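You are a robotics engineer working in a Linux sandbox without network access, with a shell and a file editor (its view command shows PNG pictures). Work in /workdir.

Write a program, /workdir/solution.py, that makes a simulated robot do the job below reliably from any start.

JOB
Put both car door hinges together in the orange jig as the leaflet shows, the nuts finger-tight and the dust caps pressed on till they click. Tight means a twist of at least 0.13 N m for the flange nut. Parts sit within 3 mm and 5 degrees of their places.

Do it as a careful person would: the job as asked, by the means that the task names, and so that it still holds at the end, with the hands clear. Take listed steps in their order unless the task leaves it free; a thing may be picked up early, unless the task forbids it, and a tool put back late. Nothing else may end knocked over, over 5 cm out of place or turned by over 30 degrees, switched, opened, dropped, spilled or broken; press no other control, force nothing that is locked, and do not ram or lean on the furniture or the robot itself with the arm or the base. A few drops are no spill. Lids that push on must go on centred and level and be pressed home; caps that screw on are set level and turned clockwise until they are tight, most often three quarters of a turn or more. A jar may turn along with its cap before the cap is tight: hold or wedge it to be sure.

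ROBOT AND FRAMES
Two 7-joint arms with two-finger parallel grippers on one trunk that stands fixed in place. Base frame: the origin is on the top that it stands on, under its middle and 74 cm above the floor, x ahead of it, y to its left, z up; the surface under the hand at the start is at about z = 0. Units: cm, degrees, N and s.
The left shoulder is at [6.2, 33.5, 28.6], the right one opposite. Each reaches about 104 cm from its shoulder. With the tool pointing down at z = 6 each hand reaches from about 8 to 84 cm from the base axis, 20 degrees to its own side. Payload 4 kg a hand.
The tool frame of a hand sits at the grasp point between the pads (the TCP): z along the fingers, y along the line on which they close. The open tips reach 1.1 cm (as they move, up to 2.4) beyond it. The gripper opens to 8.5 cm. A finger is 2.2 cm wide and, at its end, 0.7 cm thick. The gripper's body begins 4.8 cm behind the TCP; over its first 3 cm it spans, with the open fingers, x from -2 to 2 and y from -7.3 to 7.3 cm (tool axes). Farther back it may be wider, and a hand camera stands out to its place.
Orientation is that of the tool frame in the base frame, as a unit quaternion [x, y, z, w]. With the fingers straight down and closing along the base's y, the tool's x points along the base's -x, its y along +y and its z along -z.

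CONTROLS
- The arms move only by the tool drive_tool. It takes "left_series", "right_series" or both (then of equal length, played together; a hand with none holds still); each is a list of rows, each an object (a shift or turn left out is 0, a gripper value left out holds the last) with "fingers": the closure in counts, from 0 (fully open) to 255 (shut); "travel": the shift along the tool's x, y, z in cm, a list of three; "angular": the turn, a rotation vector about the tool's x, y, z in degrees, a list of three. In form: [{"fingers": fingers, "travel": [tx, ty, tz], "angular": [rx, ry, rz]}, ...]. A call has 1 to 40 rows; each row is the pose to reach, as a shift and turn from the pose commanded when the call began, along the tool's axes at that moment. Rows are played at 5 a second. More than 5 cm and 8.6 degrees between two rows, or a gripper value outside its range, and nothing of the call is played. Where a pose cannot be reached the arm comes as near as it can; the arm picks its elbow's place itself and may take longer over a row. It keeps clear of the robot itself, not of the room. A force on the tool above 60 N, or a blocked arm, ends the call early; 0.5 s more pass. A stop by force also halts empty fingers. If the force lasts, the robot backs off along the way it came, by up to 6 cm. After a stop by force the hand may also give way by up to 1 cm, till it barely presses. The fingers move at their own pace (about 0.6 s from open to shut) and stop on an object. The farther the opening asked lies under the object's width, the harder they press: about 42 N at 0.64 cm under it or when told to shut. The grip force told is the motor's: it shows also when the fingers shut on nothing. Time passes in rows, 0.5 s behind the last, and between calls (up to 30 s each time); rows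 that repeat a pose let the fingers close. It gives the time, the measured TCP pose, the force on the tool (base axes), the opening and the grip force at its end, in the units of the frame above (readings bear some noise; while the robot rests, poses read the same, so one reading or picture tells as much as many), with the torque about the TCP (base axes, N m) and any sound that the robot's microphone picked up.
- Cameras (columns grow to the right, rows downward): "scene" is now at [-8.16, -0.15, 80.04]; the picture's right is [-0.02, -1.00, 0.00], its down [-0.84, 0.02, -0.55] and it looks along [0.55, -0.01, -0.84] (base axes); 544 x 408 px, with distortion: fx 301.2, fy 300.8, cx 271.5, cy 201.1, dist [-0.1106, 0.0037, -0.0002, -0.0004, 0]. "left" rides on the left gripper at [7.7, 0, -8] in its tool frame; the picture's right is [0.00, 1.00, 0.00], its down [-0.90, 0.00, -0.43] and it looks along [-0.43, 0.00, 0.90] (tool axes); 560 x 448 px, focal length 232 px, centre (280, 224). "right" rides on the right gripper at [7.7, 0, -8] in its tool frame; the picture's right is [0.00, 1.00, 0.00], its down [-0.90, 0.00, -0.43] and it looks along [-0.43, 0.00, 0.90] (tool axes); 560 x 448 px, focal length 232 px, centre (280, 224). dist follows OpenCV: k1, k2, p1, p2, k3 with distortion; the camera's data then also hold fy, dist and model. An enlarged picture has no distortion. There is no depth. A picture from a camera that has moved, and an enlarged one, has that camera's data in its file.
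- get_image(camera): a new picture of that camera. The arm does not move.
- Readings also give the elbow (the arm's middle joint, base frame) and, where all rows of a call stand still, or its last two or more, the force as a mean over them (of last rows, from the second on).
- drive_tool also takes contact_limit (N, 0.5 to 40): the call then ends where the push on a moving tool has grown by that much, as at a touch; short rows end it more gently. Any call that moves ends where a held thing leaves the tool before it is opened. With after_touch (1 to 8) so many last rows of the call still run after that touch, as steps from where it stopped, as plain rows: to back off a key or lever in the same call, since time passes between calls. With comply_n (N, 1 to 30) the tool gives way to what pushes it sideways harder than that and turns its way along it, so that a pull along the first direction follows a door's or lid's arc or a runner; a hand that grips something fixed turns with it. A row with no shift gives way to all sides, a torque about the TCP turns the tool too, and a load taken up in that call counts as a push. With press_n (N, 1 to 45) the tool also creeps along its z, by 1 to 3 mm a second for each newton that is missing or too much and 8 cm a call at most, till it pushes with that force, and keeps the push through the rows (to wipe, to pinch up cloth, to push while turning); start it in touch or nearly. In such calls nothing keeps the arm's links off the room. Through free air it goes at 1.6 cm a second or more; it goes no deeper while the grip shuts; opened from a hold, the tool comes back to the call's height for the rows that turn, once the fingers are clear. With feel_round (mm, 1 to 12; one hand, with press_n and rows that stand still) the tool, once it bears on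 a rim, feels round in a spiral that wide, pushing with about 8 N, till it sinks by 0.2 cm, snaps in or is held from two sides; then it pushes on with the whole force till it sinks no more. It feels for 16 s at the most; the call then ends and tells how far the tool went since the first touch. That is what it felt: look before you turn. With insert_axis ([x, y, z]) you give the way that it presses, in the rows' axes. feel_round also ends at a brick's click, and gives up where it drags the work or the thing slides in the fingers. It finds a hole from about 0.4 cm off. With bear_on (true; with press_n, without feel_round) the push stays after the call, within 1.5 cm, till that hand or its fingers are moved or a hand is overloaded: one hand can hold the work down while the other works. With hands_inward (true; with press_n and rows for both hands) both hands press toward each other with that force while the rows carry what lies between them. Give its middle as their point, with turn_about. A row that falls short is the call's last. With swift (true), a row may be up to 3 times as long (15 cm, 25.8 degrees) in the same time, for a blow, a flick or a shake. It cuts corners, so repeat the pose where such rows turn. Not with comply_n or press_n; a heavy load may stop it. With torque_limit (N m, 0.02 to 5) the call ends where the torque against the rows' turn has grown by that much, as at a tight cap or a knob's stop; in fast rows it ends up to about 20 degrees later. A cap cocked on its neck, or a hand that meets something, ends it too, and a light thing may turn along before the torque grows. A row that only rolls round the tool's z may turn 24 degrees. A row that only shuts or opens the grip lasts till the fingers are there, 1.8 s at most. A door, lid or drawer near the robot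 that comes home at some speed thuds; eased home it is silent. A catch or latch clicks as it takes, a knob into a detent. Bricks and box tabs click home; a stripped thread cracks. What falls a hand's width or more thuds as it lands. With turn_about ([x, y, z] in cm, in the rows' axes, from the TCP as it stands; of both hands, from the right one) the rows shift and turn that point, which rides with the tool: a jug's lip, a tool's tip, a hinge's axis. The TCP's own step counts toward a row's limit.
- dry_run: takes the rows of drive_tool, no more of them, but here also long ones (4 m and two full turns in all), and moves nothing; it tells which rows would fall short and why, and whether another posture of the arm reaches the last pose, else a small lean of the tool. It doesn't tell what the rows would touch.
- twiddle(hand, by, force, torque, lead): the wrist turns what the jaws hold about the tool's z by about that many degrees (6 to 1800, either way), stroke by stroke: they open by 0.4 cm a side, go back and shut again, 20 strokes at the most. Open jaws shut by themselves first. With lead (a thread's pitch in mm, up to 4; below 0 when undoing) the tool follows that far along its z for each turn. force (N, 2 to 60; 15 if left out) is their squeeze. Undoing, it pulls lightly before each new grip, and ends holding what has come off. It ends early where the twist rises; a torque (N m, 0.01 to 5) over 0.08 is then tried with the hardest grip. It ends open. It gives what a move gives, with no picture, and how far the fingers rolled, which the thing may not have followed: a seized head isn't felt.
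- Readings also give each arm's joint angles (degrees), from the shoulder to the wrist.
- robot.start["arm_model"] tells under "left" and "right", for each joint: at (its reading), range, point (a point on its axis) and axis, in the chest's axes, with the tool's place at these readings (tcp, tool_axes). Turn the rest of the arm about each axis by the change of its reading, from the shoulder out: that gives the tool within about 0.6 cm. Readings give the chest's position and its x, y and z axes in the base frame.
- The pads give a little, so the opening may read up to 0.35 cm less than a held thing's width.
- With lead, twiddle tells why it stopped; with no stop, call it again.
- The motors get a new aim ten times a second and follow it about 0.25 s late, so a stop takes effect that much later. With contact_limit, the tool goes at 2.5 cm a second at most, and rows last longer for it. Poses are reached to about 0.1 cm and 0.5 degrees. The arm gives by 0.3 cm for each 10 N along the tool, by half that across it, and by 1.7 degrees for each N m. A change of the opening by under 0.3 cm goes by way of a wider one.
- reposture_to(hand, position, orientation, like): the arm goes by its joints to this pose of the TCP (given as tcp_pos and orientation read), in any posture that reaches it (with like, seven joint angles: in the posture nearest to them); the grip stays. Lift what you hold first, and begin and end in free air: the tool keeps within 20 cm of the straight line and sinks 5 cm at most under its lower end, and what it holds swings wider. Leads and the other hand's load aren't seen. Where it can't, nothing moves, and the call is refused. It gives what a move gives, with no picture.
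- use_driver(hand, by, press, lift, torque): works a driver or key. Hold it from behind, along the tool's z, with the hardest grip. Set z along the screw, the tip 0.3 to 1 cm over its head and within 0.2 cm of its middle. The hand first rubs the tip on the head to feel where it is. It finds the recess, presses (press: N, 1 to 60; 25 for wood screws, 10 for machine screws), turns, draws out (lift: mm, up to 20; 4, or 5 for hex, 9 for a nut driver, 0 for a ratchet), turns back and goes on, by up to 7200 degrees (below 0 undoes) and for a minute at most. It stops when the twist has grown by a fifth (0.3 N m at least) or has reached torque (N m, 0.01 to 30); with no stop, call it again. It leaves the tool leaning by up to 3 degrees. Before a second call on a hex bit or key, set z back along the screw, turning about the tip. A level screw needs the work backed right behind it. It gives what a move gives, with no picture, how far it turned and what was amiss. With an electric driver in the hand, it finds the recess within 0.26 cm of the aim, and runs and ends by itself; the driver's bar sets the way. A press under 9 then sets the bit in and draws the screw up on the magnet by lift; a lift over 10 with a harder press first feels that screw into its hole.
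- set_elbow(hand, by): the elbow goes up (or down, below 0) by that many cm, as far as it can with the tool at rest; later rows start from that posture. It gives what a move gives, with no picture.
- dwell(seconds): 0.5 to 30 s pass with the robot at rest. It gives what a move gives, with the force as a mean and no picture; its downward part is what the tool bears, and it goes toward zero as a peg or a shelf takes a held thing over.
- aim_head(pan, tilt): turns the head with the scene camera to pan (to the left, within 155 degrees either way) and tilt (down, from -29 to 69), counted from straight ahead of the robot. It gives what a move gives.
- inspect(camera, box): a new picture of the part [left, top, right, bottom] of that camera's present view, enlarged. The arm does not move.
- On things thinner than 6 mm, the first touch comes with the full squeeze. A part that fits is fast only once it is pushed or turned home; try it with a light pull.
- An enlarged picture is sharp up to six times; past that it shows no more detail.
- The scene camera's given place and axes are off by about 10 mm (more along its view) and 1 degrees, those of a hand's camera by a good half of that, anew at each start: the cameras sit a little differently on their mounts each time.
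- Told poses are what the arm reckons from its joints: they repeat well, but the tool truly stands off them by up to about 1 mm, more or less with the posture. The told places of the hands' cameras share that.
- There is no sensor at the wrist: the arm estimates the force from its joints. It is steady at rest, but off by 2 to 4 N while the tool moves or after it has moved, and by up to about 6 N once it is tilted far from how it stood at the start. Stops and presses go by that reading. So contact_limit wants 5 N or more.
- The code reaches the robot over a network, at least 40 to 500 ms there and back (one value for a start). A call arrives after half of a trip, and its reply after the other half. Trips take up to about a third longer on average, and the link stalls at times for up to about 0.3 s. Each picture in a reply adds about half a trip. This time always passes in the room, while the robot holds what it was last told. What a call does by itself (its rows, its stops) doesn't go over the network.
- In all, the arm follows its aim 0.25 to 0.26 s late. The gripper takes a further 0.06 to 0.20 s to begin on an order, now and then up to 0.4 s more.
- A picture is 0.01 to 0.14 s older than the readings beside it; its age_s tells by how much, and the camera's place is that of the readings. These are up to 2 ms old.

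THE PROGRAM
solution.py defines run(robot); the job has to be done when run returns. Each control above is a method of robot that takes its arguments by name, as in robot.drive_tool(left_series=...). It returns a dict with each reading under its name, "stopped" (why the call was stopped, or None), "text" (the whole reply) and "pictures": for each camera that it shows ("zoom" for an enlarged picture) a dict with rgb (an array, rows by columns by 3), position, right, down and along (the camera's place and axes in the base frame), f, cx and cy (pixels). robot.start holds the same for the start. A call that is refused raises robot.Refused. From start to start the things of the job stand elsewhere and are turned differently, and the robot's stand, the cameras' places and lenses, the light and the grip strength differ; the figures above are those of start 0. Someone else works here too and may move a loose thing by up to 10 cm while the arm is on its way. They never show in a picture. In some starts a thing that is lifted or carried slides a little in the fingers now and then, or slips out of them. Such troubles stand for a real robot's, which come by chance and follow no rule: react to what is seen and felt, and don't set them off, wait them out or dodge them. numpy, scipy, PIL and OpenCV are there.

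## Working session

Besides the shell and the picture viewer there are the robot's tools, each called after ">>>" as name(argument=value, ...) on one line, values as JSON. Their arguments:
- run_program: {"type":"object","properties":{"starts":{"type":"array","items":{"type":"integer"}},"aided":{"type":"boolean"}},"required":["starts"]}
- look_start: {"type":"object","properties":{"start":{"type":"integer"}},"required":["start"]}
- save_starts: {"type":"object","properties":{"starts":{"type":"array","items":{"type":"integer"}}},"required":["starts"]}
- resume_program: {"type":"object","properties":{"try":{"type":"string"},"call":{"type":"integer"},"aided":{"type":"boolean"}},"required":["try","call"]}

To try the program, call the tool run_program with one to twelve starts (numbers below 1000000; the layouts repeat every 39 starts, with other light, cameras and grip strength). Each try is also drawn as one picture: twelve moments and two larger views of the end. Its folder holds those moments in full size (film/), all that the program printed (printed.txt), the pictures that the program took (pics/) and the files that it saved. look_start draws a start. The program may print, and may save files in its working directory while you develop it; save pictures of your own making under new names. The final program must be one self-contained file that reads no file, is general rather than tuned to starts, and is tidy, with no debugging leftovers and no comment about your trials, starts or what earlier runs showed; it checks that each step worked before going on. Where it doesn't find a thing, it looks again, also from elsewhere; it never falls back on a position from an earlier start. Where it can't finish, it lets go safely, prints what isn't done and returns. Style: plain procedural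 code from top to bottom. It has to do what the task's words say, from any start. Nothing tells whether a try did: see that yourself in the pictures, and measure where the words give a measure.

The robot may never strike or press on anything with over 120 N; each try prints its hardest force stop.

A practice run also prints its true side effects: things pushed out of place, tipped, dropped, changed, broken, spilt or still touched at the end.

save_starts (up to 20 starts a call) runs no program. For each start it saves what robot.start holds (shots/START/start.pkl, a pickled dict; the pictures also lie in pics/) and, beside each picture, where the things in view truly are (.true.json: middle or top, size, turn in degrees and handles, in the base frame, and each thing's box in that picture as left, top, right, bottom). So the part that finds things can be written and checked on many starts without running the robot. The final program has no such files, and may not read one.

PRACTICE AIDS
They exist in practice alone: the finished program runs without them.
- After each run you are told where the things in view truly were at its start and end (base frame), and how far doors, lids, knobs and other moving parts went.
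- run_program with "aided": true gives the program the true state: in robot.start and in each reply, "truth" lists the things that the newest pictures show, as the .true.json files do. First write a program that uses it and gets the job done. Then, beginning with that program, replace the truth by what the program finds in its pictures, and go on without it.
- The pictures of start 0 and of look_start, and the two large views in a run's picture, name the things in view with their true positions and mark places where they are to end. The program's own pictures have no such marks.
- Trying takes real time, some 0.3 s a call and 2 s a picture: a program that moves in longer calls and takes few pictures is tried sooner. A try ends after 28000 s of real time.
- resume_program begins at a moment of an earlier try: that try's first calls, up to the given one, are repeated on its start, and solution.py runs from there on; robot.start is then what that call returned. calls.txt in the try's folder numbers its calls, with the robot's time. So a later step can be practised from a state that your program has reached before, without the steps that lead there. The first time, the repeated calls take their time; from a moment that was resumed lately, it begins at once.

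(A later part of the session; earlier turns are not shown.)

```bash
cd /workdir; cat src/i_do.py
```

```text
# ---------------------------------------------------------------- picking up and setting down

def look_again(cell, hand, part):
    """Looks at the surroundings of a part and then closely at it; gives it as it lies now, and whether the hand is still over it.

    A part is studied from several sides if it lies aslant, fits poorly or has been missed by the fingers before."""
    kind, point = part['kind'], middle(part['kind'], part['pose'])
    for span in (60, 18):
        scan(cell, snap(cell, hand, point, span))
    for found in near(loose(cell, kind), point, 15)[:1]:
        moved = norm(middle(kind, found['pose']) - point)
        missed = any(norm(grasp[:3, 3] - point) < 4 for _, grasp in cell['failed'])
        doubtful = 'studied' not in found and (aslant(found['pose']) or aslant(part['pose']) or found.get('share', 0) < 0.46 or missed)
        if found is not part and (moved > 5 or not doubtful):
            return found, moved < 2
        cell['things'], point = without(cell['things'], found), middle(kind, found['pose'])
    cell['lost'][kind] = point
    found = study(cell, kind, point)
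    if found is None:
        raise RuntimeError(f'the {kind} is not where it was')
    return found, False


def shove(cell, part, hand, path):
    """Slides a part toward the open with the shut fingertips."""
    way = shift(*path[2][:3, 3] - path[1][:3, 3])
    cell['failed'].append((hand, path[2]))
    travel(cell, hand, path[0], gap=0)
    glide(cell, hand, [path[1]], step=0.3, contact_limit=6)
    start = tool(cell, hand) @ shift(z=0.1)
    glide(cell, hand, [start, way @ start], step=0.3, contact_limit=15)
    pose = shift(*0.8 * (tool(cell, hand) - start)[:2, 3]) @ part['pose']
    cell['things'] = [*without(cell['things'], part), dict(kind=part['kind'], pose=pose)]
    glide(cell, hand, [tool(cell, hand) @ shift(z=-7)], step=2, rest=0)


def take_apart(cell, side):
    """Takes the nut and the door leaf off a hinge again and sets them on the table; the upper bush stays in the leaf."""
    for thing in fitted(cell, side)[:1:-1]:
        job = thing['job']
        travel(cell, job['hand'], shift(z=HOVER) @ job['place'], gap=8.5)
        cell['things'] = without(cell['things'], thing)
        if thing['kind'] != 'bush':
            take_hold(cell, job, thing['pose'])
            if thing['kind'] == 'nut':
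                unscrew(cell, job['hand'])
            recover(cell)


def dislodge(cell, part):
    """Gets at a part that the fingers cannot grasp: shoves it or, if that does not help, opens the hinge that it has fallen into."""
    centre, (hand, path) = middle(part['kind'], part['pose']), plan_shove(cell, part)
    sides = [side for side in (-1, 1) if near(fitted(cell, side)[2:3], centre, 6) and len(fitted(cell, side)) < len(STEPS)]
    if hand and not (sides and sum(norm(pose[:3, 3] - centre) < 8 for _, pose in cell['failed']) > 3):
        shove(cell, part, hand, path)
    elif sides:
        take_apart(cell, sides[0])


def approach(cell, part, goal):
    """Brings a hand over a part and looks closely, till a plan holds: for its goal, or else for a better place on the table.

    Gives the part as it lies, and the plan or None."""
    up = goal[2, :3] if goal is not None else np.array([0, 0, -1 if part['kind'] == 'bush' and lean(part['pose']) > 90 else 1])
    fresh = False
    for attempt in range(10):
        job = (goal is not None and plan_fit(cell, part, goal)) or plan_hop(cell, part, up)
        if job is None:
            seen = fresh or (attempt > 0 and 'studied' in part)
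            hand = None if seen else aim_at(cell, middle(part['kind'], part['pose']), 20, cell['hands'])
            if hand is None:
                break
        else:
            hand, hover = job['hand'], above(job['grasp'], HOVER)
            cell['failed'].append((hand, job['grasp']))
            onward = route(hand, shift(z=4) @ job['grasp'], shift(z=5) @ job['place'], load(job), without(cell['things'], part))
            if not onward or not route(hand, parked(hand), hover, load(None), cell['things']):
                continue
            change = inv(tool(cell, hand)) @ hover
            if fresh and norm(change[:3, 3]) < 3 and lean(change) < 22 and norm(rotvec(change)) < 50:
                if in_reach(cell, hand, [hover, job['grasp'], *onward, job['place']]):
                    return part, job
                continue
            travel(cell, hand, hover, gap=8.5)
            cell['failed'].pop()
        part, fresh = look_again(cell, hand, part)
    return part, None


def pick_up(cell, part, goal=None):
    """Grasps a part and lifts it. If there is no way to, a neighbour is grasped to be set aside, or else the part is dislodged."""
    part, job = approach(cell, part, goal)
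    if job is None:
        neighbours = near(without(loose(cell), part, *loose(cell, 'board')), middle(part['kind'], part['pose']), 9)
        if goal is not None and neighbours:
            return pick_up(cell, neighbours[0])
        dislodge(cell, part)
        raise RuntimeError(f"there was no way to grasp the {part['kind']}")
    hand = job['hand']
    move(cell, hand, [above(job['grasp'], HOVER), above(job['grasp'], 4.5)], gap=job['gap'], rest=3)
    if lower(cell, hand, job['grasp']) > 0.2:
        raise RuntimeError(f"the fingers met something above the {part['kind']}")
    gap = grip(cell, hand, 0)
    if not job['width'] - 0.5 < gap < job['width'] + 0.2 or gap < 0.3:
        grip(cell, hand, job['gap'])
        raise RuntimeError(f"the fingers closed to {gap} cm on the {part['kind']}")
    cell['failed'].pop()
    cell['things'], cell['held'] = without(cell['things'], part), job
    job['shut'], job['first hold'] = gap, job['hold']
    move(cell, hand, [shift(z=4) @ tool(cell, hand)], step=2, rest=0)
    return job


def still_held(cell):
    job = cell['held']
    return job is not None and reading(cell, job['hand'], 'finger_gap') > max(0.25, 0.6 * job['shut'])


def check_held(cell):
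    if not still_held(cell):
        raise RuntimeError(f"the {cell['held']['part']['kind']} has left the fingers")


def let_go(cell):
    """Opens the fingers a little and draws the hand back."""
    job, cell['held'] = cell['held'], None
    grip(cell, job['hand'], job['gap'])
    glide(cell, job['hand'], [tool(cell, job['hand']) @ shift(z=-4)], step=2, rest=0)


def set_down(cell, place):
    """Sets the held part on the table at this pose of the tool, and notes how it should come to rest."""
    job = cell['held']
    travel(cell, job['hand'], shift(z=5) @ place)
    if lower(cell, job['hand'], place, 6) > 1.2:
        cell['unexplained'].append(place[:3, 3] * [1, 1, 0])
        raise RuntimeError('something is in the way on the table')
    check_held(cell)
    kind, pose, job['on table'] = job['part']['kind'], place @ job['hold'], True
    if kind in ROUND:
        job['gap'] = 3.6
    let_go(cell)
    if kind == 'bush' or pose[2, 2] > 0.4 or (kind in ROUND and pose[2, 2] < -0.4):
        pose = levelled(kind, pose, pose[2, 2] < 0.4)
    cell['things'].append(dict(kind=kind, pose=shift(z=-carry(pose, FORMS[kind]['hull'])[:, 2].min()) @ pose))


def recover(cell):
    """Leaves the working hand empty and in free air; a part that it still holds goes back on the table."""
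    hand, job = cell['working'], cell['held']
    if hand is None:
        return
    spot = carry(tool(cell, hand), (0, 0, 2)) * [1, 1, 0]
    if tool(cell, hand)[2, 3] < 13:
        rise(cell, hand, min(6, 13 - tool(cell, hand)[2, 3]), step=1.5)
    for _ in range(3):
        if still_held(cell):
            kind, pose = job['part']['kind'], job['part']['pose']
            goals = resting_places(cell, hand, kind, [shift(*-pose[:3, 3]) @ pose], pose[2, :3])
            place = best_place(cell, job, goals, cell['things'])[1]
            try:
                set_down(cell, shift(z=0.1) @ job['grasp'] if place is None else place)
            except RuntimeError:
                spot = carry(tool(cell, hand), (0, 0, 2)) * [1, 1, 0]
                rise(cell, hand, 5, step=1.5)
    if cell['held']:
        cell['lost'][job['part']['kind']], cell['held'] = spot, None
        grip(cell, hand, job['gap'])


# ---------------------------------------------------------------- seeing the parts in the fingers and on the hinges

def sight_held(cell, view):
    """Measures how the part sits in the fingers. They centre it, so what it seems to lie to one side corrects the camera."""
    job = cell['held']
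    hand, form = job['hand'], FORMS[job['part']['kind']]
    pinch = tool(cell, hand) @ shift(z=fingertip(job['width']) - 0.5)
    start = inv(pinch) @ tool(cell, hand) @ job['first hold']
    fingers = shape(gripper(reading(cell, hand, 'finger_gap') + 0.1)[1:], 9)
    fits = []
    for slide in (0.02, 0.22, 0.45, 0.7):
        for tilts in ((0,), (-16, -11, -6, 6, 11, 16)):
            first = inv(pinch) @ hunt(view, form, [pinch @ shift(z=slide) @ turn(y=tilt) @ start for tilt in tilts], 0.5, 0.025)[0][1]
            seen = view | dict(covers=[(fingers, tool(cell, hand) @ shift(y=(first @ inv(start))[1, 3]), 0.08)])
            six = settle(lambda six: [(seen, form, pinch @ nudge(six) @ first, ())], (0.05, 0.05, 0.01, 0.2, 0.5, 0.5), (0.04, 0.03, 0.02))
            moved = nudge(six) @ first @ inv(start)
            share = support(seen, form, pinch @ moved @ start)[0]
            fits.append((share - 0.35 * slide - 0.3 * abs(moved[0, 3]) - 0.012 * lean(moved), len(fits), share, moved))
    _, _, share, moved = max(fits)
    if share > 0.33 and abs(moved[1, 3]) < 0.35:
        job['hold'] = inv(tool(cell, hand)) @ pinch @ shift(y=-moved[1, 3]) @ moved @ start
        cell['trim'][hand] = cell['trim'][hand] @ shift(-moved[1, 3])
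        view['pose'] = view['pose'] @ shift(-moved[1, 3])


def sight_pin(cell, view, side, blind):
    """Measures where the pin of a hinge stands, though this (shape, pose, margin) may hide some of it; its parts go along."""
    if not fitted(cell, side):
        return
    body = fitted(cell, side)[0]
    others = screens(without(cell['things'], body), body['pose'][:3, 3]) + [blind]
    poses = [refit([view], FORMS['body'], shift(x, y) @ body['pose'], (0.1, 0.1, 0, 0, 0, 1), (0.08, 0.04, 0.03), others)
             for x in (0, -0.15, 0.15) for y in (0, -0.15, 0.15)]
    pose = max(poses, key=lambda pose: support(view, FORMS['body'], pose, others)[0])
    finer = refit([view], FORMS['tip'], pose, (0.08, 0.08, 0, 0, 0, 0), (0.06, 0.03, 0.02), others)
    share, count = support(view, FORMS['tip'], finer, others)
    pose = finer if share > 0.5 and count > 35 else pose
    for thing in fitted(cell, side)[1:]:
        thing['pose'] = shift(*pose[:3, 3] - body['pose'][:3, 3]) @ thing['pose']
    body['pose'] = pose


def sight_fitted(cell, view, kind, goal):
    """The pose of a part that sits at its goal on a hinge or is stuck above it, or None if the view shows none there."""
    form, centre = FORMS[kind], middle(kind, goal)
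    others = screens(cell['things'], centre)
    seated = [goal @ turn(z=spin) for spin in (range(0, 60, 10) if kind == 'nut' else (0,))]
    tilts = [np.eye(4)] + [turn(*carry(turn(z=way), (tilt, 0, 0))) for tilt in (10, 22) for way in range(0, 360, 45)]
    highest = 1.7 if kind == 'body' else 7.0 - carry(goal, form['hull'])[:, 2].min()
    stuck = [shift(*centre + (0, 0, height)) @ tilt @ shift(*-centre) @ pose
             for height in np.arange(0.3, highest, 0.35) for tilt in tilts for pose in seated[::2]]
    best = 0.52 if kind == 'cap' else 0.38, None
    for poses, reach, handicap in ((seated, 0.3, 0), (stuck, 0.5, 0.12)):
        for _, pose in hunt(view, form, poses, reach, 0.03)[:4] if best[0] < 0.6 else []:
            pose = refit([view], form, pose, (0.08, 0.08, 0.06, 1, 1, 2), (0.08, 0.04, 0.03), others)
            if colour_odds(cell, view, kind, pose):
                best = max(best, (support(view, form, pose, others)[0] - handicap, pose), key=lambda pair: pair[0])
    return best[1]


# ---------------------------------------------------------------- fitting parts

def aligned(cell, goal):
    """The tool pose that puts the held part at its goal; a round part keeps its heading."""
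    job = cell['held']
    now = tool(cell, job['hand'])
    part = now @ job['hold']
    spin = rotvec(goal @ inv(part))
    if job['part']['kind'] in ROUND:
        spin = np.degrees(np.cross(part[:3, 2], goal[:3, 2]))
    spin[:2] *= norm(spin[:2]) > 2
    return shift(*goal[:3, 3]) @ turn(*spin) @ shift(*-part[:3, 3]) @ now


def feel(cell, hand, target, slack):
    """Feels round for the way in with the held part, and tells whether the tool then gets down to the target."""
    command(cell, 'drive_tool', **{hand + '_series': [{}] * 3}, press_n=9, feel_round=4)
    above = tool(cell, hand)[2, 3] - target[2, 3]
    return above <= slack or lower(cell, hand, shift(z=-0.15 - above) @ tool(cell, hand)) - 0.15 <= slack


def probe(cell, hand, target, slack):
    """Like feel, but lifts the part from place to place, since rubbing would cock a cap."""
    for aside in ((-0.12, 0), (0.12, 0), (0, -0.12), (0, 0.12)):
        place = target @ shift(*aside)
        move(cell, hand, [shift(z=0.9) @ place], step=0.5)
        if lower(cell, hand, shift(z=-0.15) @ place) - 0.15 <= slack:
            return True
    return False


def insert(cell, side, place):
    """Lines the held part up by sight over its place on a hinge, and lowers it there, feeling for the way in if need be.

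    A nut goes as far as the start of the thread, a cap as far as its catch."""
    job = cell['held']
    hand, kind = job['hand'], job['part']['kind']
    start = shift(z=dict(nut=0.8, cap=0.28).get(kind, 0)) @ place
    height = (5.8 if kind == 'body' else 9.0) - carry(place, FORMS[kind]['hull'])[:, 2].min()
    hover = shift(z=height - 0.25 * (place[2, 2] < 0)) @ job['place']
    for attempt in range(3):
        travel(cell, hand, hover)
        check_held(cell)
        view = snap(cell, hand, middle(kind, tool(cell, hand) @ job['hold']) - (0, 0, 2), 9 if kind in ROUND else 14)
        sight_held(cell, view)
        sight_pin(cell, view, side, (FORMS[kind], tool(cell, hand) @ job['hold'], 0.1))
        target = aligned(cell, seat(cell, side, start))
        for drop in (0.6, 1.2):
            move(cell, hand, [shift(z=hover[2, 3] - drop - target[2, 3]) @ target], rest=0)
        slack = dict(nut=0.2, cap=0.1 + 0.08 * attempt).get(kind, 0.45)
        found = lower(cell, hand, shift(z=-0.15) @ target) - 0.15 <= slack
        check_held(cell)
        found = found or (probe if kind == 'cap' else feel)(cell, hand, target, slack)
        check_held(cell)
        if found:
            return
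        rise(cell, hand, hover[2, 3] - tool(cell, hand)[2, 3], step=1.5)
    raise RuntimeError(f'the {kind} does not go in')


def tighten(cell, hand):
    """Turns the nut between the fingers clockwise, and tells whether it has become tight."""
    for _ in range(4):
        stop = command(cell, 'twiddle', hand=hand, by=1800, force=15, torque=0.2, lead=PITCH)['stopped']
        if stop:
            return 'twist' in stop
    return False


def unscrew(cell, hand):
    """Turns the nut between the fingers back until it has come off."""
    cell['held']['tight'] = False
    for _ in range(4):
        command(cell, 'twiddle', hand=hand, by=-1800, force=30, lead=-PITCH)
        if reading(cell, hand, 'finger_gap') < 2.15:
            return
    let_go(cell)
    raise RuntimeError('the nut does not come off')


def press(cell, hand, force):
    command(cell, 'drive_tool', **{hand + '_series': [{}] * 10}, press_n=force)


def fit(cell, side, place):
    """Puts the held part on a hinge, tightens a nut, presses a cap home, and lets go."""
    job = cell['held']
    cell['clicked'], cell['lost'][job['part']['kind']] = False, seat(cell, side, place)[:3, 3]
    insert(cell, side, place)
    if job['part']['kind'] == 'nut':
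        job['tight'] = tighten(cell, job['hand'])
    if job['part']['kind'] == 'cap':
        press(cell, job['hand'], 18)
    let_go(cell)


def take_hold(cell, job, pose):
    """Grasps the part of a job once more, where it sits on the hinge below the hand."""
    hand, kind = job['hand'], job['part']['kind']
    grasp = shift(*middle(kind, pose) - middle(kind, job['place'] @ job['hold'])) @ job['place']
    move(cell, hand, [shift(z=4.5) @ grasp], gap=job['gap'] + 0.3, rest=4)
    if lower(cell, hand, grasp) > 0.4:
        raise RuntimeError(f'the fingers met something above the {kind}')
    if grip(cell, hand, 0) < 0.6 * job['shut']:
        grip(cell, hand, job['gap'])
        raise RuntimeError(f'the fingers missed the {kind}')
    cell['held'] = job


def press_cap(cell, job, pose):
    """Presses on the top of a cap with the shut fingertips."""
    touch = job['place'].copy()
    touch[:3, 3] = carry(pose, (0, 0, 1.65)) + (0, 0, fingertip(0))
    move(cell, job['hand'], [shift(z=2.5) @ touch], gap=0, rest=4)
    lower(cell, job['hand'], touch)
    press(cell, job['hand'], 30)
    rise(cell, job['hand'], 4, step=2)


def confirm(cell, job, side, place):
    """Looks at the hinge that a part was brought to, and tells whether that is home and fast.

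    A nut that is still loose is turned on, a cap pressed on, and a part that is stuck goes back to the table."""
    hand, kind = job['hand'], job['part']['kind']
    for attempt in range(4):
        travel(cell, hand, shift(z=HOVER) @ job['place'], gap=8.5)
        view = snap(cell, hand, middle(kind, seat(cell, side, place)), 14)
        sight_pin(cell, view, side, (FORMS[kind], seat(cell, side, place), 0.1))
        goal = seat(cell, side, place)
        pose = goal if kind == 'cap' and cell['clicked'] else sight_fitted(cell, view, kind, goal)
        if pose is None:
            return False
        off, fast = inv(goal) @ pose, dict(nut=job.get('tight'), cap=cell['clicked']).get(kind, True)
        if fast and norm(off[:3, 3]) < 0.35 and lean(off) < 5:
            cell['things'].append(dict(kind=kind, pose=goal @ shift(*off[:2, 3]) @ turn(z=heading(off)), side=side, job=job))
            return True
        if kind == 'cap' and attempt == 0:
            press_cap(cell, job, pose)
            continue
        take_hold(cell, job, pose)
        if kind == 'nut' and not fast and lean(off) < 8 and attempt < 2:
            job['tight'] = tighten(cell, hand)
            let_go(cell)
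            continue
        if kind == 'nut':
            unscrew(cell, hand)
        recover(cell)
        return False
    raise RuntimeError(f'the {kind} does not get home')


# ---------------------------------------------------------------- the job

def in_the_way(cell):
    """A loose part that lies where the hinges will stand, or where they would keep the fingers from it."""
    ghosts = [dict(kind=kinds[side > 0], pose=seat(cell, side, place)) for _, kinds, place in STEPS for side in (-1, 1)]
    for part in loose(cell):
        if part['kind'] != 'board' and (np.abs(carry(inv(cell['jig']['pose']), middle(part['kind'], part['pose']))[:2] - (0, 2.9)) < (14, 7)).all():
            hull = carry(part['pose'], FORMS[part['kind']]['hull'])
            touches = any((hull @ planes[:, :3].T + planes[:, 3]).max(1).min() < 0.2 for _, _, planes in columns(ghosts))
            if (touches and hull[:, 2].max() > 2.1) or not plan(cell, part, (part['pose'][None], np.zeros(1)), ghosts=ghosts):
                return part
    return None


def fetch(cell, kind, goal, tidy):
    """Gets a part of this kind into a hand in a grasp that suits its goal, by way of the table where it needs another one.

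    With tidy, parts that are in the way of the hinges are set aside first."""
    for _ in range(10):
        if missing(cell, kind):
            search(cell, [kind], cell['lost'].get(kind, goal[:3, 3]), 12 if kind in cell['lost'] else 45)
        for spot in sorted(carry(cell['jig']['pose'], [(x, 3, 0) for x in (0, -7, 7)]), key=lambda spot: norm(spot - cell['lost'].get(kind, 0))):
            if missing(cell, kind):
                study(cell, kind, spot)
        if not loose(cell, kind):
            raise RuntimeError(f'no {kind} was found')
        part = min(loose(cell, kind), key=lambda part: norm(part['pose'][:3, 3] - goal[:3, 3]) - 100 * part['pose'][2, 2] * goal[2, 2])
        blocking = in_the_way(cell) if tidy else None
        job = pick_up(cell, part, goal) if blocking is None or blocking is part else pick_up(cell, blocking)
        if 'direct' in job:
            return job
        set_down(cell, job['place'])
    raise RuntimeError(f'the {kind} does not come to stand the right way up')


def to_do(cell):
    """The steps of the leaflet that are still open, each as its name, the hinge, the kind of part and the part's place."""
    return [(f"{'left' if side < 0 else 'right'} {name}", side, kind, place) for k, (name, kinds, place) in enumerate(STEPS)
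            for side, kind in zip((-1, 1), kinds) if len(fitted(cell, side)) <= k]


def install(cell, name, side, kind, place):
    """Gets a part home on its hinge, trying anew after a mishap; leaves off if an earlier step has to be done again."""
    jobs = cell['jobs']
    for attempt in range(20):
        try:
            if name in jobs and 'on table' not in jobs[name] and confirm(cell, jobs[name], side, place):
                return
            jobs.pop(name, None)
            jobs[name] = fetch(cell, kind, seat(cell, side, place), attempt % 8 < 6)
            fit(cell, side, place)
        except (RuntimeError, cell['robot'].Refused) as mishap:
            print(f'Trying anew: {mishap}.')
            recover(cell)
        if to_do(cell)[0][0] != name:
            return
    raise RuntimeError(f'the {name} could not be fitted')


def run(robot):
    cell = new_cell(robot)
    try:
        for view in set_up(cell):
            scan(cell, view)
        search(cell, STOCK, cell['jig']['pose'][:3, 3], 45)
        for _ in range(28):
            if to_do(cell):
                install(cell, *to_do(cell)[0])
    except (RuntimeError, robot.Refused) as mishap:
        print(f'Stopped: {mishap}.')
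        recover(cell)
    if cell['working']:
        park(cell, cell['working'])
    print('Not done: ' + ', '.join(name for name, *_ in to_do(cell)) if to_do(cell) else 'Both hinges are together.')
```

```bash
cd /workdir; cat src/a_base.py src/b_forms.py src/c_vision.py src/d_find.py
```

```text
from functools import lru_cache

import cv2
import numpy as np
from scipy import ndimage
from scipy.optimize import least_squares
from scipy.spatial import ConvexHull
from scipy.spatial.transform import Rotation


# ---------------------------------------------------------------- poses (4 x 4 matrices; cm and degrees)

def shift(x=0.0, y=0.0, z=0.0):
    pose = np.eye(4)
    pose[:3, 3] = x, y, z
    return pose


def turn(x=0.0, y=0.0, z=0.0):
    pose = np.eye(4)
    pose[:3, :3] = cv2.Rodrigues(np.radians([float(x), float(y), float(z)]))[0]
    return pose


def nudge(six):
    return shift(*six[:3]) @ turn(*six[3:])


def inv(pose):
    back = np.eye(4)
    back[:3, :3] = pose[:3, :3].T
    back[:3, 3] = -pose[:3, :3].T @ pose[:3, 3]
    return back


def carry(pose, points):
    return np.asarray(points, float) @ pose[:3, :3].T + pose[:3, 3]


def rotvec(pose):
    return Rotation.from_matrix(pose[:3, :3]).as_rotvec(degrees=True)


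def heading(pose):
    return np.degrees(np.arctan2(pose[1, 0], pose[0, 0]))


def lean(pose):
    return np.degrees(np.arccos(np.clip(pose[2, 2], -1, 1)))


def aslant(pose):
    return 1 < lean(pose) < 179


def wrap(angle, period=360.0):
    return (angle + period / 2) % period - period / 2


def norm(vector):
    return np.linalg.norm(vector, axis=-1)


# ---------------------------------------------------------------- shapes: convex solids and lines on them

def solid(points):
    """A convex solid as its face planes and its edges (two ends and the two face normals)."""
    points = np.asarray(points, float)
    hull = ConvexHull(points)
    edges = []
    for i, others in enumerate(hull.neighbors):
        for j in others[others > i]:
            if hull.equations[i, :3] @ hull.equations[j, :3] < 0.9999:
                a, b = np.intersect1d(hull.simplices[i], hull.simplices[j])
                edges.append([points[a], points[b], hull.equations[i, :3], hull.equations[j, :3]])
    return np.unique(hull.equations.round(4), axis=0), np.array(edges)


def line_loop(points, normal):
    """A closed line on a surface that faces along normal: a marking or the rim of a hole."""
    points = np.asarray(points, float)
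    return None, np.array([[a, b, normal, normal] for a, b in zip(points, np.roll(points, -1, axis=0))], float)


def circle(radius, x=0.0, y=0.0, sides=24):
    angles = np.arange(sides) * 2 * np.pi / sides
    return [(x + radius * np.cos(a), y + radius * np.sin(a)) for a in angles]


def ring(radius, z, x=0.0, y=0.0, up=1):
    return line_loop([(u, v, z) for u, v in circle(radius, x, y)], (0, 0, up))


def prism(outline, z0, z1):
    return solid([(x, y, z) for x, y in outline for z in (z0, z1)])


def box(x0, x1, y0, y1, z0, z1):
    return prism([(x0, y0), (x1, y0), (x1, y1), (x0, y1)], z0, z1)


def lathe(*profile, x=0.0, y=0.0):
    return solid([(u, v, z) for radius, z in profile for u, v in circle(radius, x, y)])


def shape(pieces, step=0.15):
    """Joins pieces into a shape with points sampled along all of its edges."""
    rows = []
    for planes, edges in pieces:
        for a, b, n1, n2 in edges:
            count = max(1, int(round(norm(b - a) / step)))
            crisp = planes is None or n1 @ n2 < 0.8
            rows += [[*(a + (b - a) * (k + 0.5) / count), *((b - a) / norm(b - a)), *n1, *n2, crisp] for k in range(count)]
    rows = np.array(rows)
    corners = [np.unique(edges[:, :2].reshape(-1, 3), axis=0) for planes, edges in pieces if planes is not None]
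    return dict(points=rows[:, :3], along=rows[:, 3:6], n1=rows[:, 6:9], n2=rows[:, 9:12], crisp=rows[:, 12] > 0, step=step,
                solids=[planes for planes, _ in pieces if planes is not None], corners=corners, hull=np.concatenate(corners),
                balls=np.array([[*points.mean(0), norm(points - points.mean(0)).max()] for points in corners]))


def hidden(form, points, eye, swell=-0.02):
    """Tells which of the points the shape hides from the eye, all in the shape's frame."""
    blocked = np.zeros(len(points), bool)
    sights, centres = points - eye, form['balls'][:, :3] - eye
    along = np.clip(sights @ centres.T / norm(sights)[:, None], 0, norm(sights)[:, None])
    passed = norm(centres) ** 2 - 2 * along * (sights @ centres.T) / norm(sights)[:, None] + along ** 2
    for k in np.flatnonzero((passed < (form['balls'][:, 3] + 2 * abs(swell)) ** 2).any(0)):
        planes = form['solids'][k]
        depth = swell - planes[:, :3] @ points.T - planes[:, 3:]
        rate = -planes[:, :3] @ sights.T
        at = depth / np.where(np.abs(rate) < 1e-9, 1e-9, rate)
        enter = np.where(rate <= -1e-9, at, 0).max(0)
        leave = np.where(rate > -1e-9, at, 1).min(0)
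        blocked |= np.maximum(enter, 0) < np.minimum(leave, 1)
    return blocked


# ---------------------------------------------------------------- the things of the job

def body_leaf():
    """Origin: the foot of the pin. The plate stands on the +y side."""
    plate = solid([(s * x, y, z) for s in (-1, 1) for y in (2.18, 2.76)
                   for x, z in ((3.0, 0), (3.16, 0.16), (3.16, 3.48), (3.0, 3.64))])
    lug = prism([p for p in circle(1.44) if p[1] < 0.01] + [(-1.67, 2.18), (1.67, 2.18)], 0, 1.05)
    holes = [line_loop([(x + u, y, 2.445 + v) for u, v in circle(0.44)], (0, facing, 0))
             for x in (-2.09, 2.09) for y, facing in ((2.18, -1), (2.76, 1))]
    return shape([plate, lug, lathe((0.59, 1.05), (0.59, 3.2)), lathe((0.49, 3.2), (0.49, 4.31), (0.4, 4.43)), *holes])


def door_leaf(side):
    """Origin: the foot of the bore. The plate stands on the given side in x."""
    plate = solid([(side * x, y, z) for x in (3.77, 4.37) for y, z in
                   ((-4.39, 0), (-4.55, 0.16), (-4.55, 3.88), (-4.39, 4.04), (0.61, 0), (0.77, 0.16), (0.77, 3.88), (0.61, 4.04))])
    arm = prism(circle(1.446) + [(side * 3.77, -2.38), (side * 3.77, -0.255)], 0, 1.47)
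    holes = [line_loop([(side * x, y + u, 2.5 + v) for u, v in circle(0.45)], (side * facing, 0, 0))
             for y in (-3.52, -0.23) for x, facing in ((3.77, -1), (4.37, 1))]
    return shape([plate, arm, ring(0.896, 1.47), ring(0.896, 0, up=-1), ring(0.55, 1.49, side * 2.576, -0.794), *holes])


def jig_plate():
    """Origin: on the table between the two dots. x runs from LEFT to RIGHT, y toward the nests."""
    label = line_loop([(-4.577, -0.652, 1.06), (4.577, -0.652, 1.06), (4.577, 0.652, 1.06), (-4.577, 0.652, 1.06)], (0, 0, 1))
    pieces = [box(-12.05, 12.05, -1.93, 7.715, 0, 1.02), label]
    blocks = ((1.01, 8.92, 1.6, 6.925, 1.02, 2.216), (1.045, 1.58, 4.83, 6.89, 2.216, 3.52), (8.24, 8.89, 4.83, 6.89, 2.216, 3.52),
              (1.78, 2.886, 4.83, 5.34, 2.216, 3.52), (7.05, 8.16, 4.83, 5.34, 2.216, 3.52), (1.78, 8.16, 6.39, 6.89, 2.216, 3.52),
              (7.98, 10.13, -1.27, 1.49, 1.02, 2.21), (8.0, 8.506, -1.2, 0.5, 2.21, 4.6), (9.585, 10.08, -1.2, 0.5, 2.21, 4.6),
              (8.71, 9.39, -1.2, 1.49, 2.21, 3.58))
    for side in (-1, 1):
        pieces += [box(side * x0, side * x1, *rest) for x0, x1, *rest in blocks]
        pieces += [ring(0.7, 1.06, side * 6.157)] + [lathe((0.6, 1.02), (0.6, 1.11), (0.42, 1.5), x=side * 11.145, y=y) for y in (2.384, 6.564)]
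    return shape(pieces, 0.25)


def peg_board():
    """Of the pegs only the tops count as edges, since bushes may hide the rest."""
    plate = box(-4.95, 4.95, -5.07, 5.25, 0, 0.77)
    whole = shape([plate] + [lathe((r, z0), (r, z1), x=x, y=y) for x, y in PEGS for r, z0, z1 in ((0.85, 0.77, 1.55), (0.55, 1.55, 2.1))])
    return shape([plate] + [ring(0.55, 2.1, x, y) for x, y in PEGS], 0.3) | {key: whole[key] for key in ('solids', 'corners', 'hull', 'balls')}


def gripper(gap):
    """The open gripper in its tool frame, as boxes."""
    tip, inner = fingertip(gap), gap / 2
    pieces = [box(2.8, 9.0, -1.9, 1.9, -12, -7.2), box(-3.9, 3.9, -4.3, 4.3, -15, -7.5)]
    for s in (-1, 1):
        pieces += [box(-1.1, 1.1, s * inner, s * (inner + 0.7), tip - 3.8, tip),
                   box(-1.1, 1.1, s * (inner + 0.7), s * (inner + 1.35), tip - 3.8, tip - 0.7),
                   solid([(x, s * y, z) for x in (-1.9, 1.9) for y, z in
                          ((inner + 0.4, tip - 3.3), (inner + 1.5, tip - 3.0), (inner + 3.6, tip - 4.7), (7.3, -7), (7.3, -9), (0.5, -9))])]
    return pieces


def fingertip(gap):
    """How far the fingertips reach beyond the TCP at this opening."""
    return np.sqrt(32.66 - (gap / 2 - 0.58) ** 2) - 3.315


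PEGS = ((-2.72, -2.67), (2.72, -2.67))
FORMS = dict(
    body=body_leaf(), blue=door_leaf(-1), yellow=door_leaf(1), jig=jig_plate(), board=peg_board(),
    bush=shape([lathe((1.13, 0), (1.2, 0.07), (1.2, 0.33), (1.13, 0.4)), lathe((0.8, 0.4), (0.8, 0.97), (0.74, 1.03)),
                ring(0.68, 1.03), ring(0.68, 0, up=-1)], 0.1),
    nut=shape([lathe((1.0, 0), (1.04, 0.04), (1.04, 0.17), (1.0, 0.21)), prism(circle(0.98, sides=6), 0.21, 1.02),
               ring(0.526, 1.02), ring(0.526, 0, up=-1)], 0.1),
    cap=shape([lathe((1.245, 0), (1.245, 1.28), (1.1, 1.48), (0.8, 1.58), (0.3, 1.65)), ring(1.07, 0, up=-1)], 0.1),
    tip=shape([lathe((0.49, 3.9), (0.49, 4.31), (0.4, 4.43))], 0.05),
    leaflet=shape([solid([(x, y, z) for x in (-21, 21) for y, z in ((-9.3, 0), (-9.1, 0), (5.3, 26.5), (5.5, 26.4))]),
                   box(-21, 21, -9.1, 9.7, 0, 0.2)], 0.8),
    post=shape([lathe((4.9, 0), (4.9, 9)), box(-9.5, 8.3, -2.5, 2.5, 9, 12.3),
                solid([(u, v, z) for x, z in ((-6, 12), (-10, 72)) for u, v in circle(3, x, sides=8)])], 2),
    wall=shape([box(-150, 150, 0, 40, 0, 150)], 99),
    base=shape([lathe((4.9, 0), (5.6, 24), (5.6, 34))], 2))


# ---------------------------------------------------------------- fitting shapes to the edges in pictures

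def view_of(picture):
    """A picture without distortion, with its camera's pose and a map of how much redder than blue it is."""
    rgb = np.ascontiguousarray(picture['rgb'])
    if 'dist' in picture:
        lens, plain = (np.array([[picture['f'], 0, picture['cx']], [0, fy, picture['cy']], [0, 0, 1]]) for fy in (picture['fy'], picture['f']))
        rgb = cv2.undistort(rgb, lens, np.asarray(picture['dist'], float), None, plain)
    pose = shift(*picture['position'])
    pose[:3, :3] = Rotation.from_matrix(np.array([picture['right'], picture['down'], picture['along']]).T).as_matrix()
    smooth = cv2.GaussianBlur(rgb.astype(np.float32), (0, 0), 0.8)
    return dict(rgb=rgb, smooth=smooth, warmth=np.log((smooth[..., 0] + 4) / (smooth[..., 2] + 4)), pose=pose,
                f=picture['f'], centre=np.array([picture['cx'], picture['cy']]) - 0.5, covers=[])


def pixels(view, local):
    """Picture coordinates of points given in the camera's frame."""
    return view['centre'] + view['f'] * local[..., :2] / np.maximum(local[..., 2:], 0.1)


def project(view, points):
    return pixels(view, carry(inv(view['pose']), points))


def rays(view, uv):
    flat = (np.asarray(uv, float) - view['centre']) / view['f']
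    return np.concatenate([flat, np.ones_like(flat[..., :1])], -1) @ view['pose'][:3, :3].T


def on_level(view, uv, z):
    ray = rays(view, uv)
    return view['pose'][:3, 3] + ray * (z - view['pose'][2, 3]) / np.minimum(ray[..., 2:], -1e-3)


def sample(image, uv):
    uv = np.asarray(uv, np.float32).reshape(len(uv), -1, 2)
    return cv2.remap(image, uv[..., 0], uv[..., 1], cv2.INTER_LINEAR, borderMode=cv2.BORDER_REPLICATE)


def within(view, uv, margin=3):
    rows, cols = view['rgb'].shape[:2]
    return ((uv >= margin) & (uv <= np.array([cols, rows]) - 1 - margin)).all(-1)


def outline(view, form, pose, others=()):
    """The edge points of a shape that the view shows, with their normals in the picture."""
    local = inv(view['pose']) @ pose
    eye = inv(local)[:3, 3]
    front1 = ((eye - form['points']) * form['n1']).sum(1) > 0
    front2 = ((eye - form['points']) * form['n2']).sum(1) > 0
    keep = np.flatnonzero((front1 != front2) | (front1 & form['crisp']))
    keep = keep[within(view, pixels(view, carry(local, form['points'][keep])))]
    keep = keep[~hidden(form, form['points'][keep], eye)]
    for other, place, swell in [*others, *view['covers']]:
        keep = keep[~hidden(other, carry(inv(place) @ pose, form['points'][keep]),
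                            carry(inv(place), view['pose'][:3, 3]), swell)]
    points = form['points'][keep]
    along = pixels(view, carry(local, points + 0.01 * form['along'][keep])) - pixels(view, carry(local, points))
    along /= norm(along)[:, None] + 1e-9
    return points, along[:, ::-1] * [1, -1]


def edge_strength(view, uv, normals, steps):
    """How sharply the colour changes along each normal at the given steps, relative to the brightness."""
    spots = uv[:, None] + normals[:, None] * steps[:, None]
    across = normals[:, None, ::-1] * [1, -1]
    change, level = 0, 0
    for side in (-1.5, 0, 1.5):
        ahead = sample(view['smooth'], spots + side * across + 0.75 * normals[:, None])
        behind = sample(view['smooth'], spots + side * across - 0.75 * normals[:, None])
        change, level = change + ahead - behind, level + ahead + behind
    return norm(change) / (norm(level) / 2 + 150)


def nearest_edges(view, uv, normals, reach):
    """For each point the distance along its normal to the likeliest edge, and that edge's weight."""
    steps = np.arange(-int(2 * reach) - 2, int(2 * reach) + 3, dtype=float)
    strength = edge_strength(view, uv, normals, steps)
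    low, mid, high = strength[:, :-2], strength[:, 1:-1], strength[:, 2:]
    faint = np.clip(0.5 * np.median(mid.max(1)), 0.03, 0.08)
    merit = np.where((mid >= low) & (mid > high), mid ** 2 / (mid ** 2 + faint ** 2), 0)
    pick = np.arange(len(uv)), (merit * np.exp(-0.5 * (steps[1:-1] / reach) ** 2)).argmax(1)
    fine = 0.5 * (low[pick] - high[pick]) / np.minimum(low[pick] - 2 * mid[pick] + high[pick], -1e-9)
    return steps[1:-1][pick[1]] + np.clip(fine, -0.5, 0.5), merit[pick]


def settle(scene, spread, reaches):
    """Finds the numbers for which the shapes of scene(numbers) lie on the edges in their views.

    scene gives a list of (view, shape, pose, things that may hide it); spread is how far each number
    may be off at the outset, and reaches are the search distances (cm) of the rounds."""
    spread = np.asarray(spread, float)
    numbers = np.zeros(len(spread))

    def across(items, marks):
        return np.concatenate([(project(view, carry(pose, points)) * normals).sum(1)
                               for (view, _, pose, _), (points, normals) in zip(items, marks)])

    for reach in reaches:
        items = scene(numbers)
        marks = [outline(*item) for item in items]
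        found = []
        for (view, _, pose, _), (points, normals) in zip(items, marks):
            if len(points):
                local = carry(inv(view['pose']) @ pose, points)
                width = max(1.2, reach * view['f'] / local[:, 2].mean())
                found.append([*nearest_edges(view, pixels(view, local), normals, width), np.full(len(points), width)])
        if not found:
            break
        miss, merit, width = np.concatenate(found, axis=1)
        now = across(items, marks)
        slopes = np.array([across(scene(numbers + step), marks) - now for step in np.diag(spread * 0.01)]).T * 100
        change = np.zeros(len(spread))
        for strictness in (1.0, 0.7, 0.5, 0.5):
            weight = merit / (1 + ((miss - slopes @ change) / (strictness * width)) ** 2) ** 2 / (4 * width)
            change = np.linalg.solve((slopes.T * weight) @ slopes + np.eye(len(spread)),
                                     (slopes.T * weight) @ miss - numbers / spread)
        numbers = numbers + change * spread
    return numbers


def refit(views, form, pose, spread, reaches, others=()):
    """The pose moved onto the edges in the views; spread is the doubt in its six numbers, along the base's axes."""
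    def moved(six):
        return shift(*pose[:3, 3]) @ nudge(six) @ shift(*-pose[:3, 3]) @ pose
    return moved(settle(lambda six: [(view, form, moved(six), others) for view in views], np.add(spread, 1e-4), reaches))


def support(view, form, pose, others=()):
    """The share of the shape's visible edges that the view confirms, and how many edge points that rests on."""
    points, normals = outline(view, form, pose, others)
    if len(points) < 10:
        return 0.0, 0
    miss, merit = nearest_edges(view, project(view, carry(pose, points)), normals, 1.5)
    return np.mean(merit * np.exp(-0.5 * (miss / max(1.0, 0.04 / grain(view, pose))) ** 2)), len(points)


def grain(view, pose):
    """The size of a pixel (cm) at a place."""
    return max(1.0, carry(inv(view['pose']), pose[:3, 3])[2]) / view['f']


def map_cells(view, scale, points, normals):
    """Where edge points fall in the edge maps: the direction, the row and the column of each."""
    u, v = np.round((project(view, points) + 0.5) * scale - 0.5).astype(int).T
    return np.round(np.arctan2(normals[:, 1], normals[:, 0]) * 8 / np.pi).astype(int) % 8, v, u


def edge_maps(view, scale):
    """For eight directions, where the shrunken picture has an edge across that direction; edges marked as known or as the robot's fade."""
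    small = cv2.resize(view['smooth'], None, fx=scale, fy=scale, interpolation=cv2.INTER_AREA)
    level = 8 * (norm(cv2.blur(small, (3, 3))) + 25)[..., None]
    gx, gy = (cv2.Sobel(small, cv2.CV_32F, dx, 1 - dx) / level for dx in (1, 0))
    xx, xy, yy = (gx * gx).sum(2), (gx * gy).sum(2), (gy * gy).sum(2)
    maps = []
    for angle in np.arange(8) * np.pi / 8:
        c, s = np.cos(angle), np.sin(angle)
        power = c * c * xx + 2 * c * s * xy + s * s * yy
        maps.append(cv2.GaussianBlur((power / (power + 8 * (xx + yy - power) + 0.05 ** 2)).astype(np.float32), (0, 0), 0.7))
    known = np.zeros(np.add((8, *xx.shape), (0, 1, 1)), np.float32)
    for points, normals in view.get('known', ()):
        known[map_cells(view, scale, points, normals)] = 0.7
    robot = cv2.resize(view.get('robot', np.zeros((1, 1))).astype(np.float32), xx.shape[::-1])
    return np.array(maps) * (1 - ndimage.maximum_filter(known, 3, mode='wrap')[:, :-1, :-1]) * (1 - 0.8 * robot)


def shrinkage(view, pose, fineness):
    """By how much to shrink the picture so that a pixel at this place is about fineness cm."""
    return min(1.0, 2 ** (np.round(2 * np.log2(grain(view, pose) / fineness)) / 2))


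def slidings(view, form, poses, scale, far):
    """For each pose, the shape's edge points and how well they fit when slid over the shrunken picture by up to far pixels."""
    if ('maps', scale) not in view:
        view['maps', scale] = edge_maps(view, scale)
    windows = np.lib.stride_tricks.sliding_window_view(
        np.pad(view['maps', scale], ((0, 0), (far, far + 1), (far, far + 1))), (2 * far + 1, 2 * far + 1), (1, 2))
    for pose in poses:
        points, normals = outline({**view, 'covers': []}, form, pose)
        yield points, windows[map_cells(view, scale, carry(pose, points), normals)].sum(0) / max(len(points), 10)


def hunt(view, form, poses, reach, fineness):
    """Slides the shape in each pose over the picture, by up to reach cm; gives (score, pose), best first."""
    scale = shrinkage(view, poses[0], fineness)
    far = int(reach * scale / grain(view, poses[0])) + 1
    results = []
    for pose, (points, scores) in zip(poses, slidings(view, form, poses, scale, far)):
        if len(points) < 10:
            results.append((0.0, pose))
            continue
        step = (np.array(np.unravel_index(scores.argmax(), scores.shape))[::-1] - far) / scale
        centre = carry(pose, points.mean(0))
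        results.append((scores.max(), shift(*on_level(view, project(view, centre) + step, centre[2]) - centre) @ pose))
    return sorted(results, key=lambda result: -result[0])


def hunt_in_space(views, form, poses, centre, offsets, fineness):
    """Like hunt, in several views at once: the shape, posed round the centre, is tried at each offset above the table."""
    scales = [shrinkage(view, shift(*centre), fineness) for view in views]
    steps = [np.round((project(view, centre + offsets) - project(view, centre)) * scale).astype(int) for view, scale in zip(views, scales)]
    far = int(np.abs(steps).max())
    places = [(step + far) @ (1, 2 * far + 1) for step in steps]
    results = []
    for pose, *slid in zip(poses, *(slidings(view, form, poses, scale, far) for view, scale in zip(views, scales))):
        scores = sum(scores.ravel()[place] for (_, scores), place in zip(slid, places))
        scores[carry(pose, form['hull'])[:, 2].min() + offsets[:, 2] < -0.15 - fineness] = 0
        results.append((scores.max(), shift(*offsets[scores.argmax()]) @ pose))
    return sorted(results, key=lambda result: -result[0])


# ---------------------------------------------------------------- finding the table, the jig and the leaflet

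def table_tone(view):
    """The warmth and brightness of the table, which fills most of the picture just ahead of the robot."""
    uv = project(view, np.stack(np.meshgrid(np.arange(10.0, 55), np.arange(-30.0, 30), 0), -1).reshape(-1, 3))
    uv = uv[within(view, uv)]
    return np.median(sample(view['warmth'], uv)), np.median(sample(view['smooth'], uv).mean(-1))


def find_jig(view, warmth):
    """The pose of the jig, or None: an orange patch of about its size, within reach, whose edges fit."""
    wide = int(4.5 / grain(view, shift(*on_level(view, view['centre'], 0)))) | 1
    orange = (cv2.GaussianBlur(view['warmth'], (0, 0), 0.7) > warmth + 0.2).astype(np.uint8)
    orange = cv2.morphologyEx(orange, cv2.MORPH_CLOSE, np.ones((wide, wide)))
    best = 0.33, None
    for contour in cv2.findContours(orange, cv2.RETR_EXTERNAL, cv2.CHAIN_APPROX_NONE)[0]:
        centre, sides, angle = cv2.minAreaRect(on_level(view, contour[:, 0], 1.0)[:, :2].astype(np.float32))
        if 18 < max(sides) < 34 and 6 < min(sides) < 18 and norm(centre) < 90:
            angle += 90 * (sides[0] < sides[1])
            poses = [shift(*centre) @ turn(z=angle + half + more) @ shift(y=-2.9) for half in (0, 180) for more in range(-12, 13, 3)]
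            pose = hunt(view, FORMS['jig'], poses, 5, 0.35)[0][1]
            poses = [shift(z=z) @ pose @ turn(z=more) for z in (-1.5, -0.5, 0.5, 1.5) for more in (-1.5, 0, 1.5)]
            pose = hunt(view, FORMS['jig'], poses, 2, 0.15)[0][1]
            pose = refit([view], FORMS['jig'], pose, (1, 1, 1, 1, 1, 2), (0.2, 0.15, 0.1, 0.07, 0.05))
            best = max(best, (support(view, FORMS['jig'], pose)[0], pose), key=lambda pair: pair[0])
    return best[1]


def find_leaflet(view, jig):
    """The score and the pose (or None) of the leaflet: a bright face behind the jig, darker all round."""
    face = shift(y=-9.3) @ turn(x=61.1)
    rim = np.array([(x, 0, 0, 1) for x in np.arange(-20, 21)] + [(21 * s, y, -s, 0) for s in (-1, 1) for y in np.arange(1, 22)], float)
    inner, outer = (carry(face, np.c_[rim[:, :2] + away * rim[:, 2:], np.zeros(len(rim))]) for away in (0.7, -0.9))
    light = np.log(ndimage.maximum_filter(view['smooth'].min(2), 2) + 10)
    places = carry(jig, np.stack(np.meshgrid(np.arange(-25, 25, 0.8), np.arange(18, 48, 0.8), 0), -1).reshape(-1, 3)) * [1, 1, 0]
    best = 0.25, None
    for angle in heading(jig) + np.arange(-24, 25, 2):
        inside, outside = (project(view, places[:, None] + carry(turn(z=angle), points)) for points in (inner, outer))
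        scores = (np.clip(sample(light, inside) - sample(light, outside), -0.3, 0.8) * within(view, outside)).mean(1)
        best = max(best, (scores.max(), shift(*places[scores.argmax()]) @ turn(z=angle)), key=lambda pair: pair[0])
    return best


def table_bounds(view, jig):
    """The corners (low and high x and y in the jig's frame) of as much of the table as the view shows."""
    plain = np.abs(cv2.GaussianBlur(view['warmth'], (0, 0), 1.5) - table_tone(view)[0] - 0.05) < 0.17
    patches = ndimage.label(ndimage.binary_opening(plain, np.ones((5, 5))))[0]
    rows, cols = np.nonzero(patches == np.bincount(patches.ravel())[1:].argmax() + 1)
    return np.percentile(carry(inv(jig), on_level(view, np.c_[cols, rows], 0))[:, :2], [0.1, 99.9], axis=0)
```

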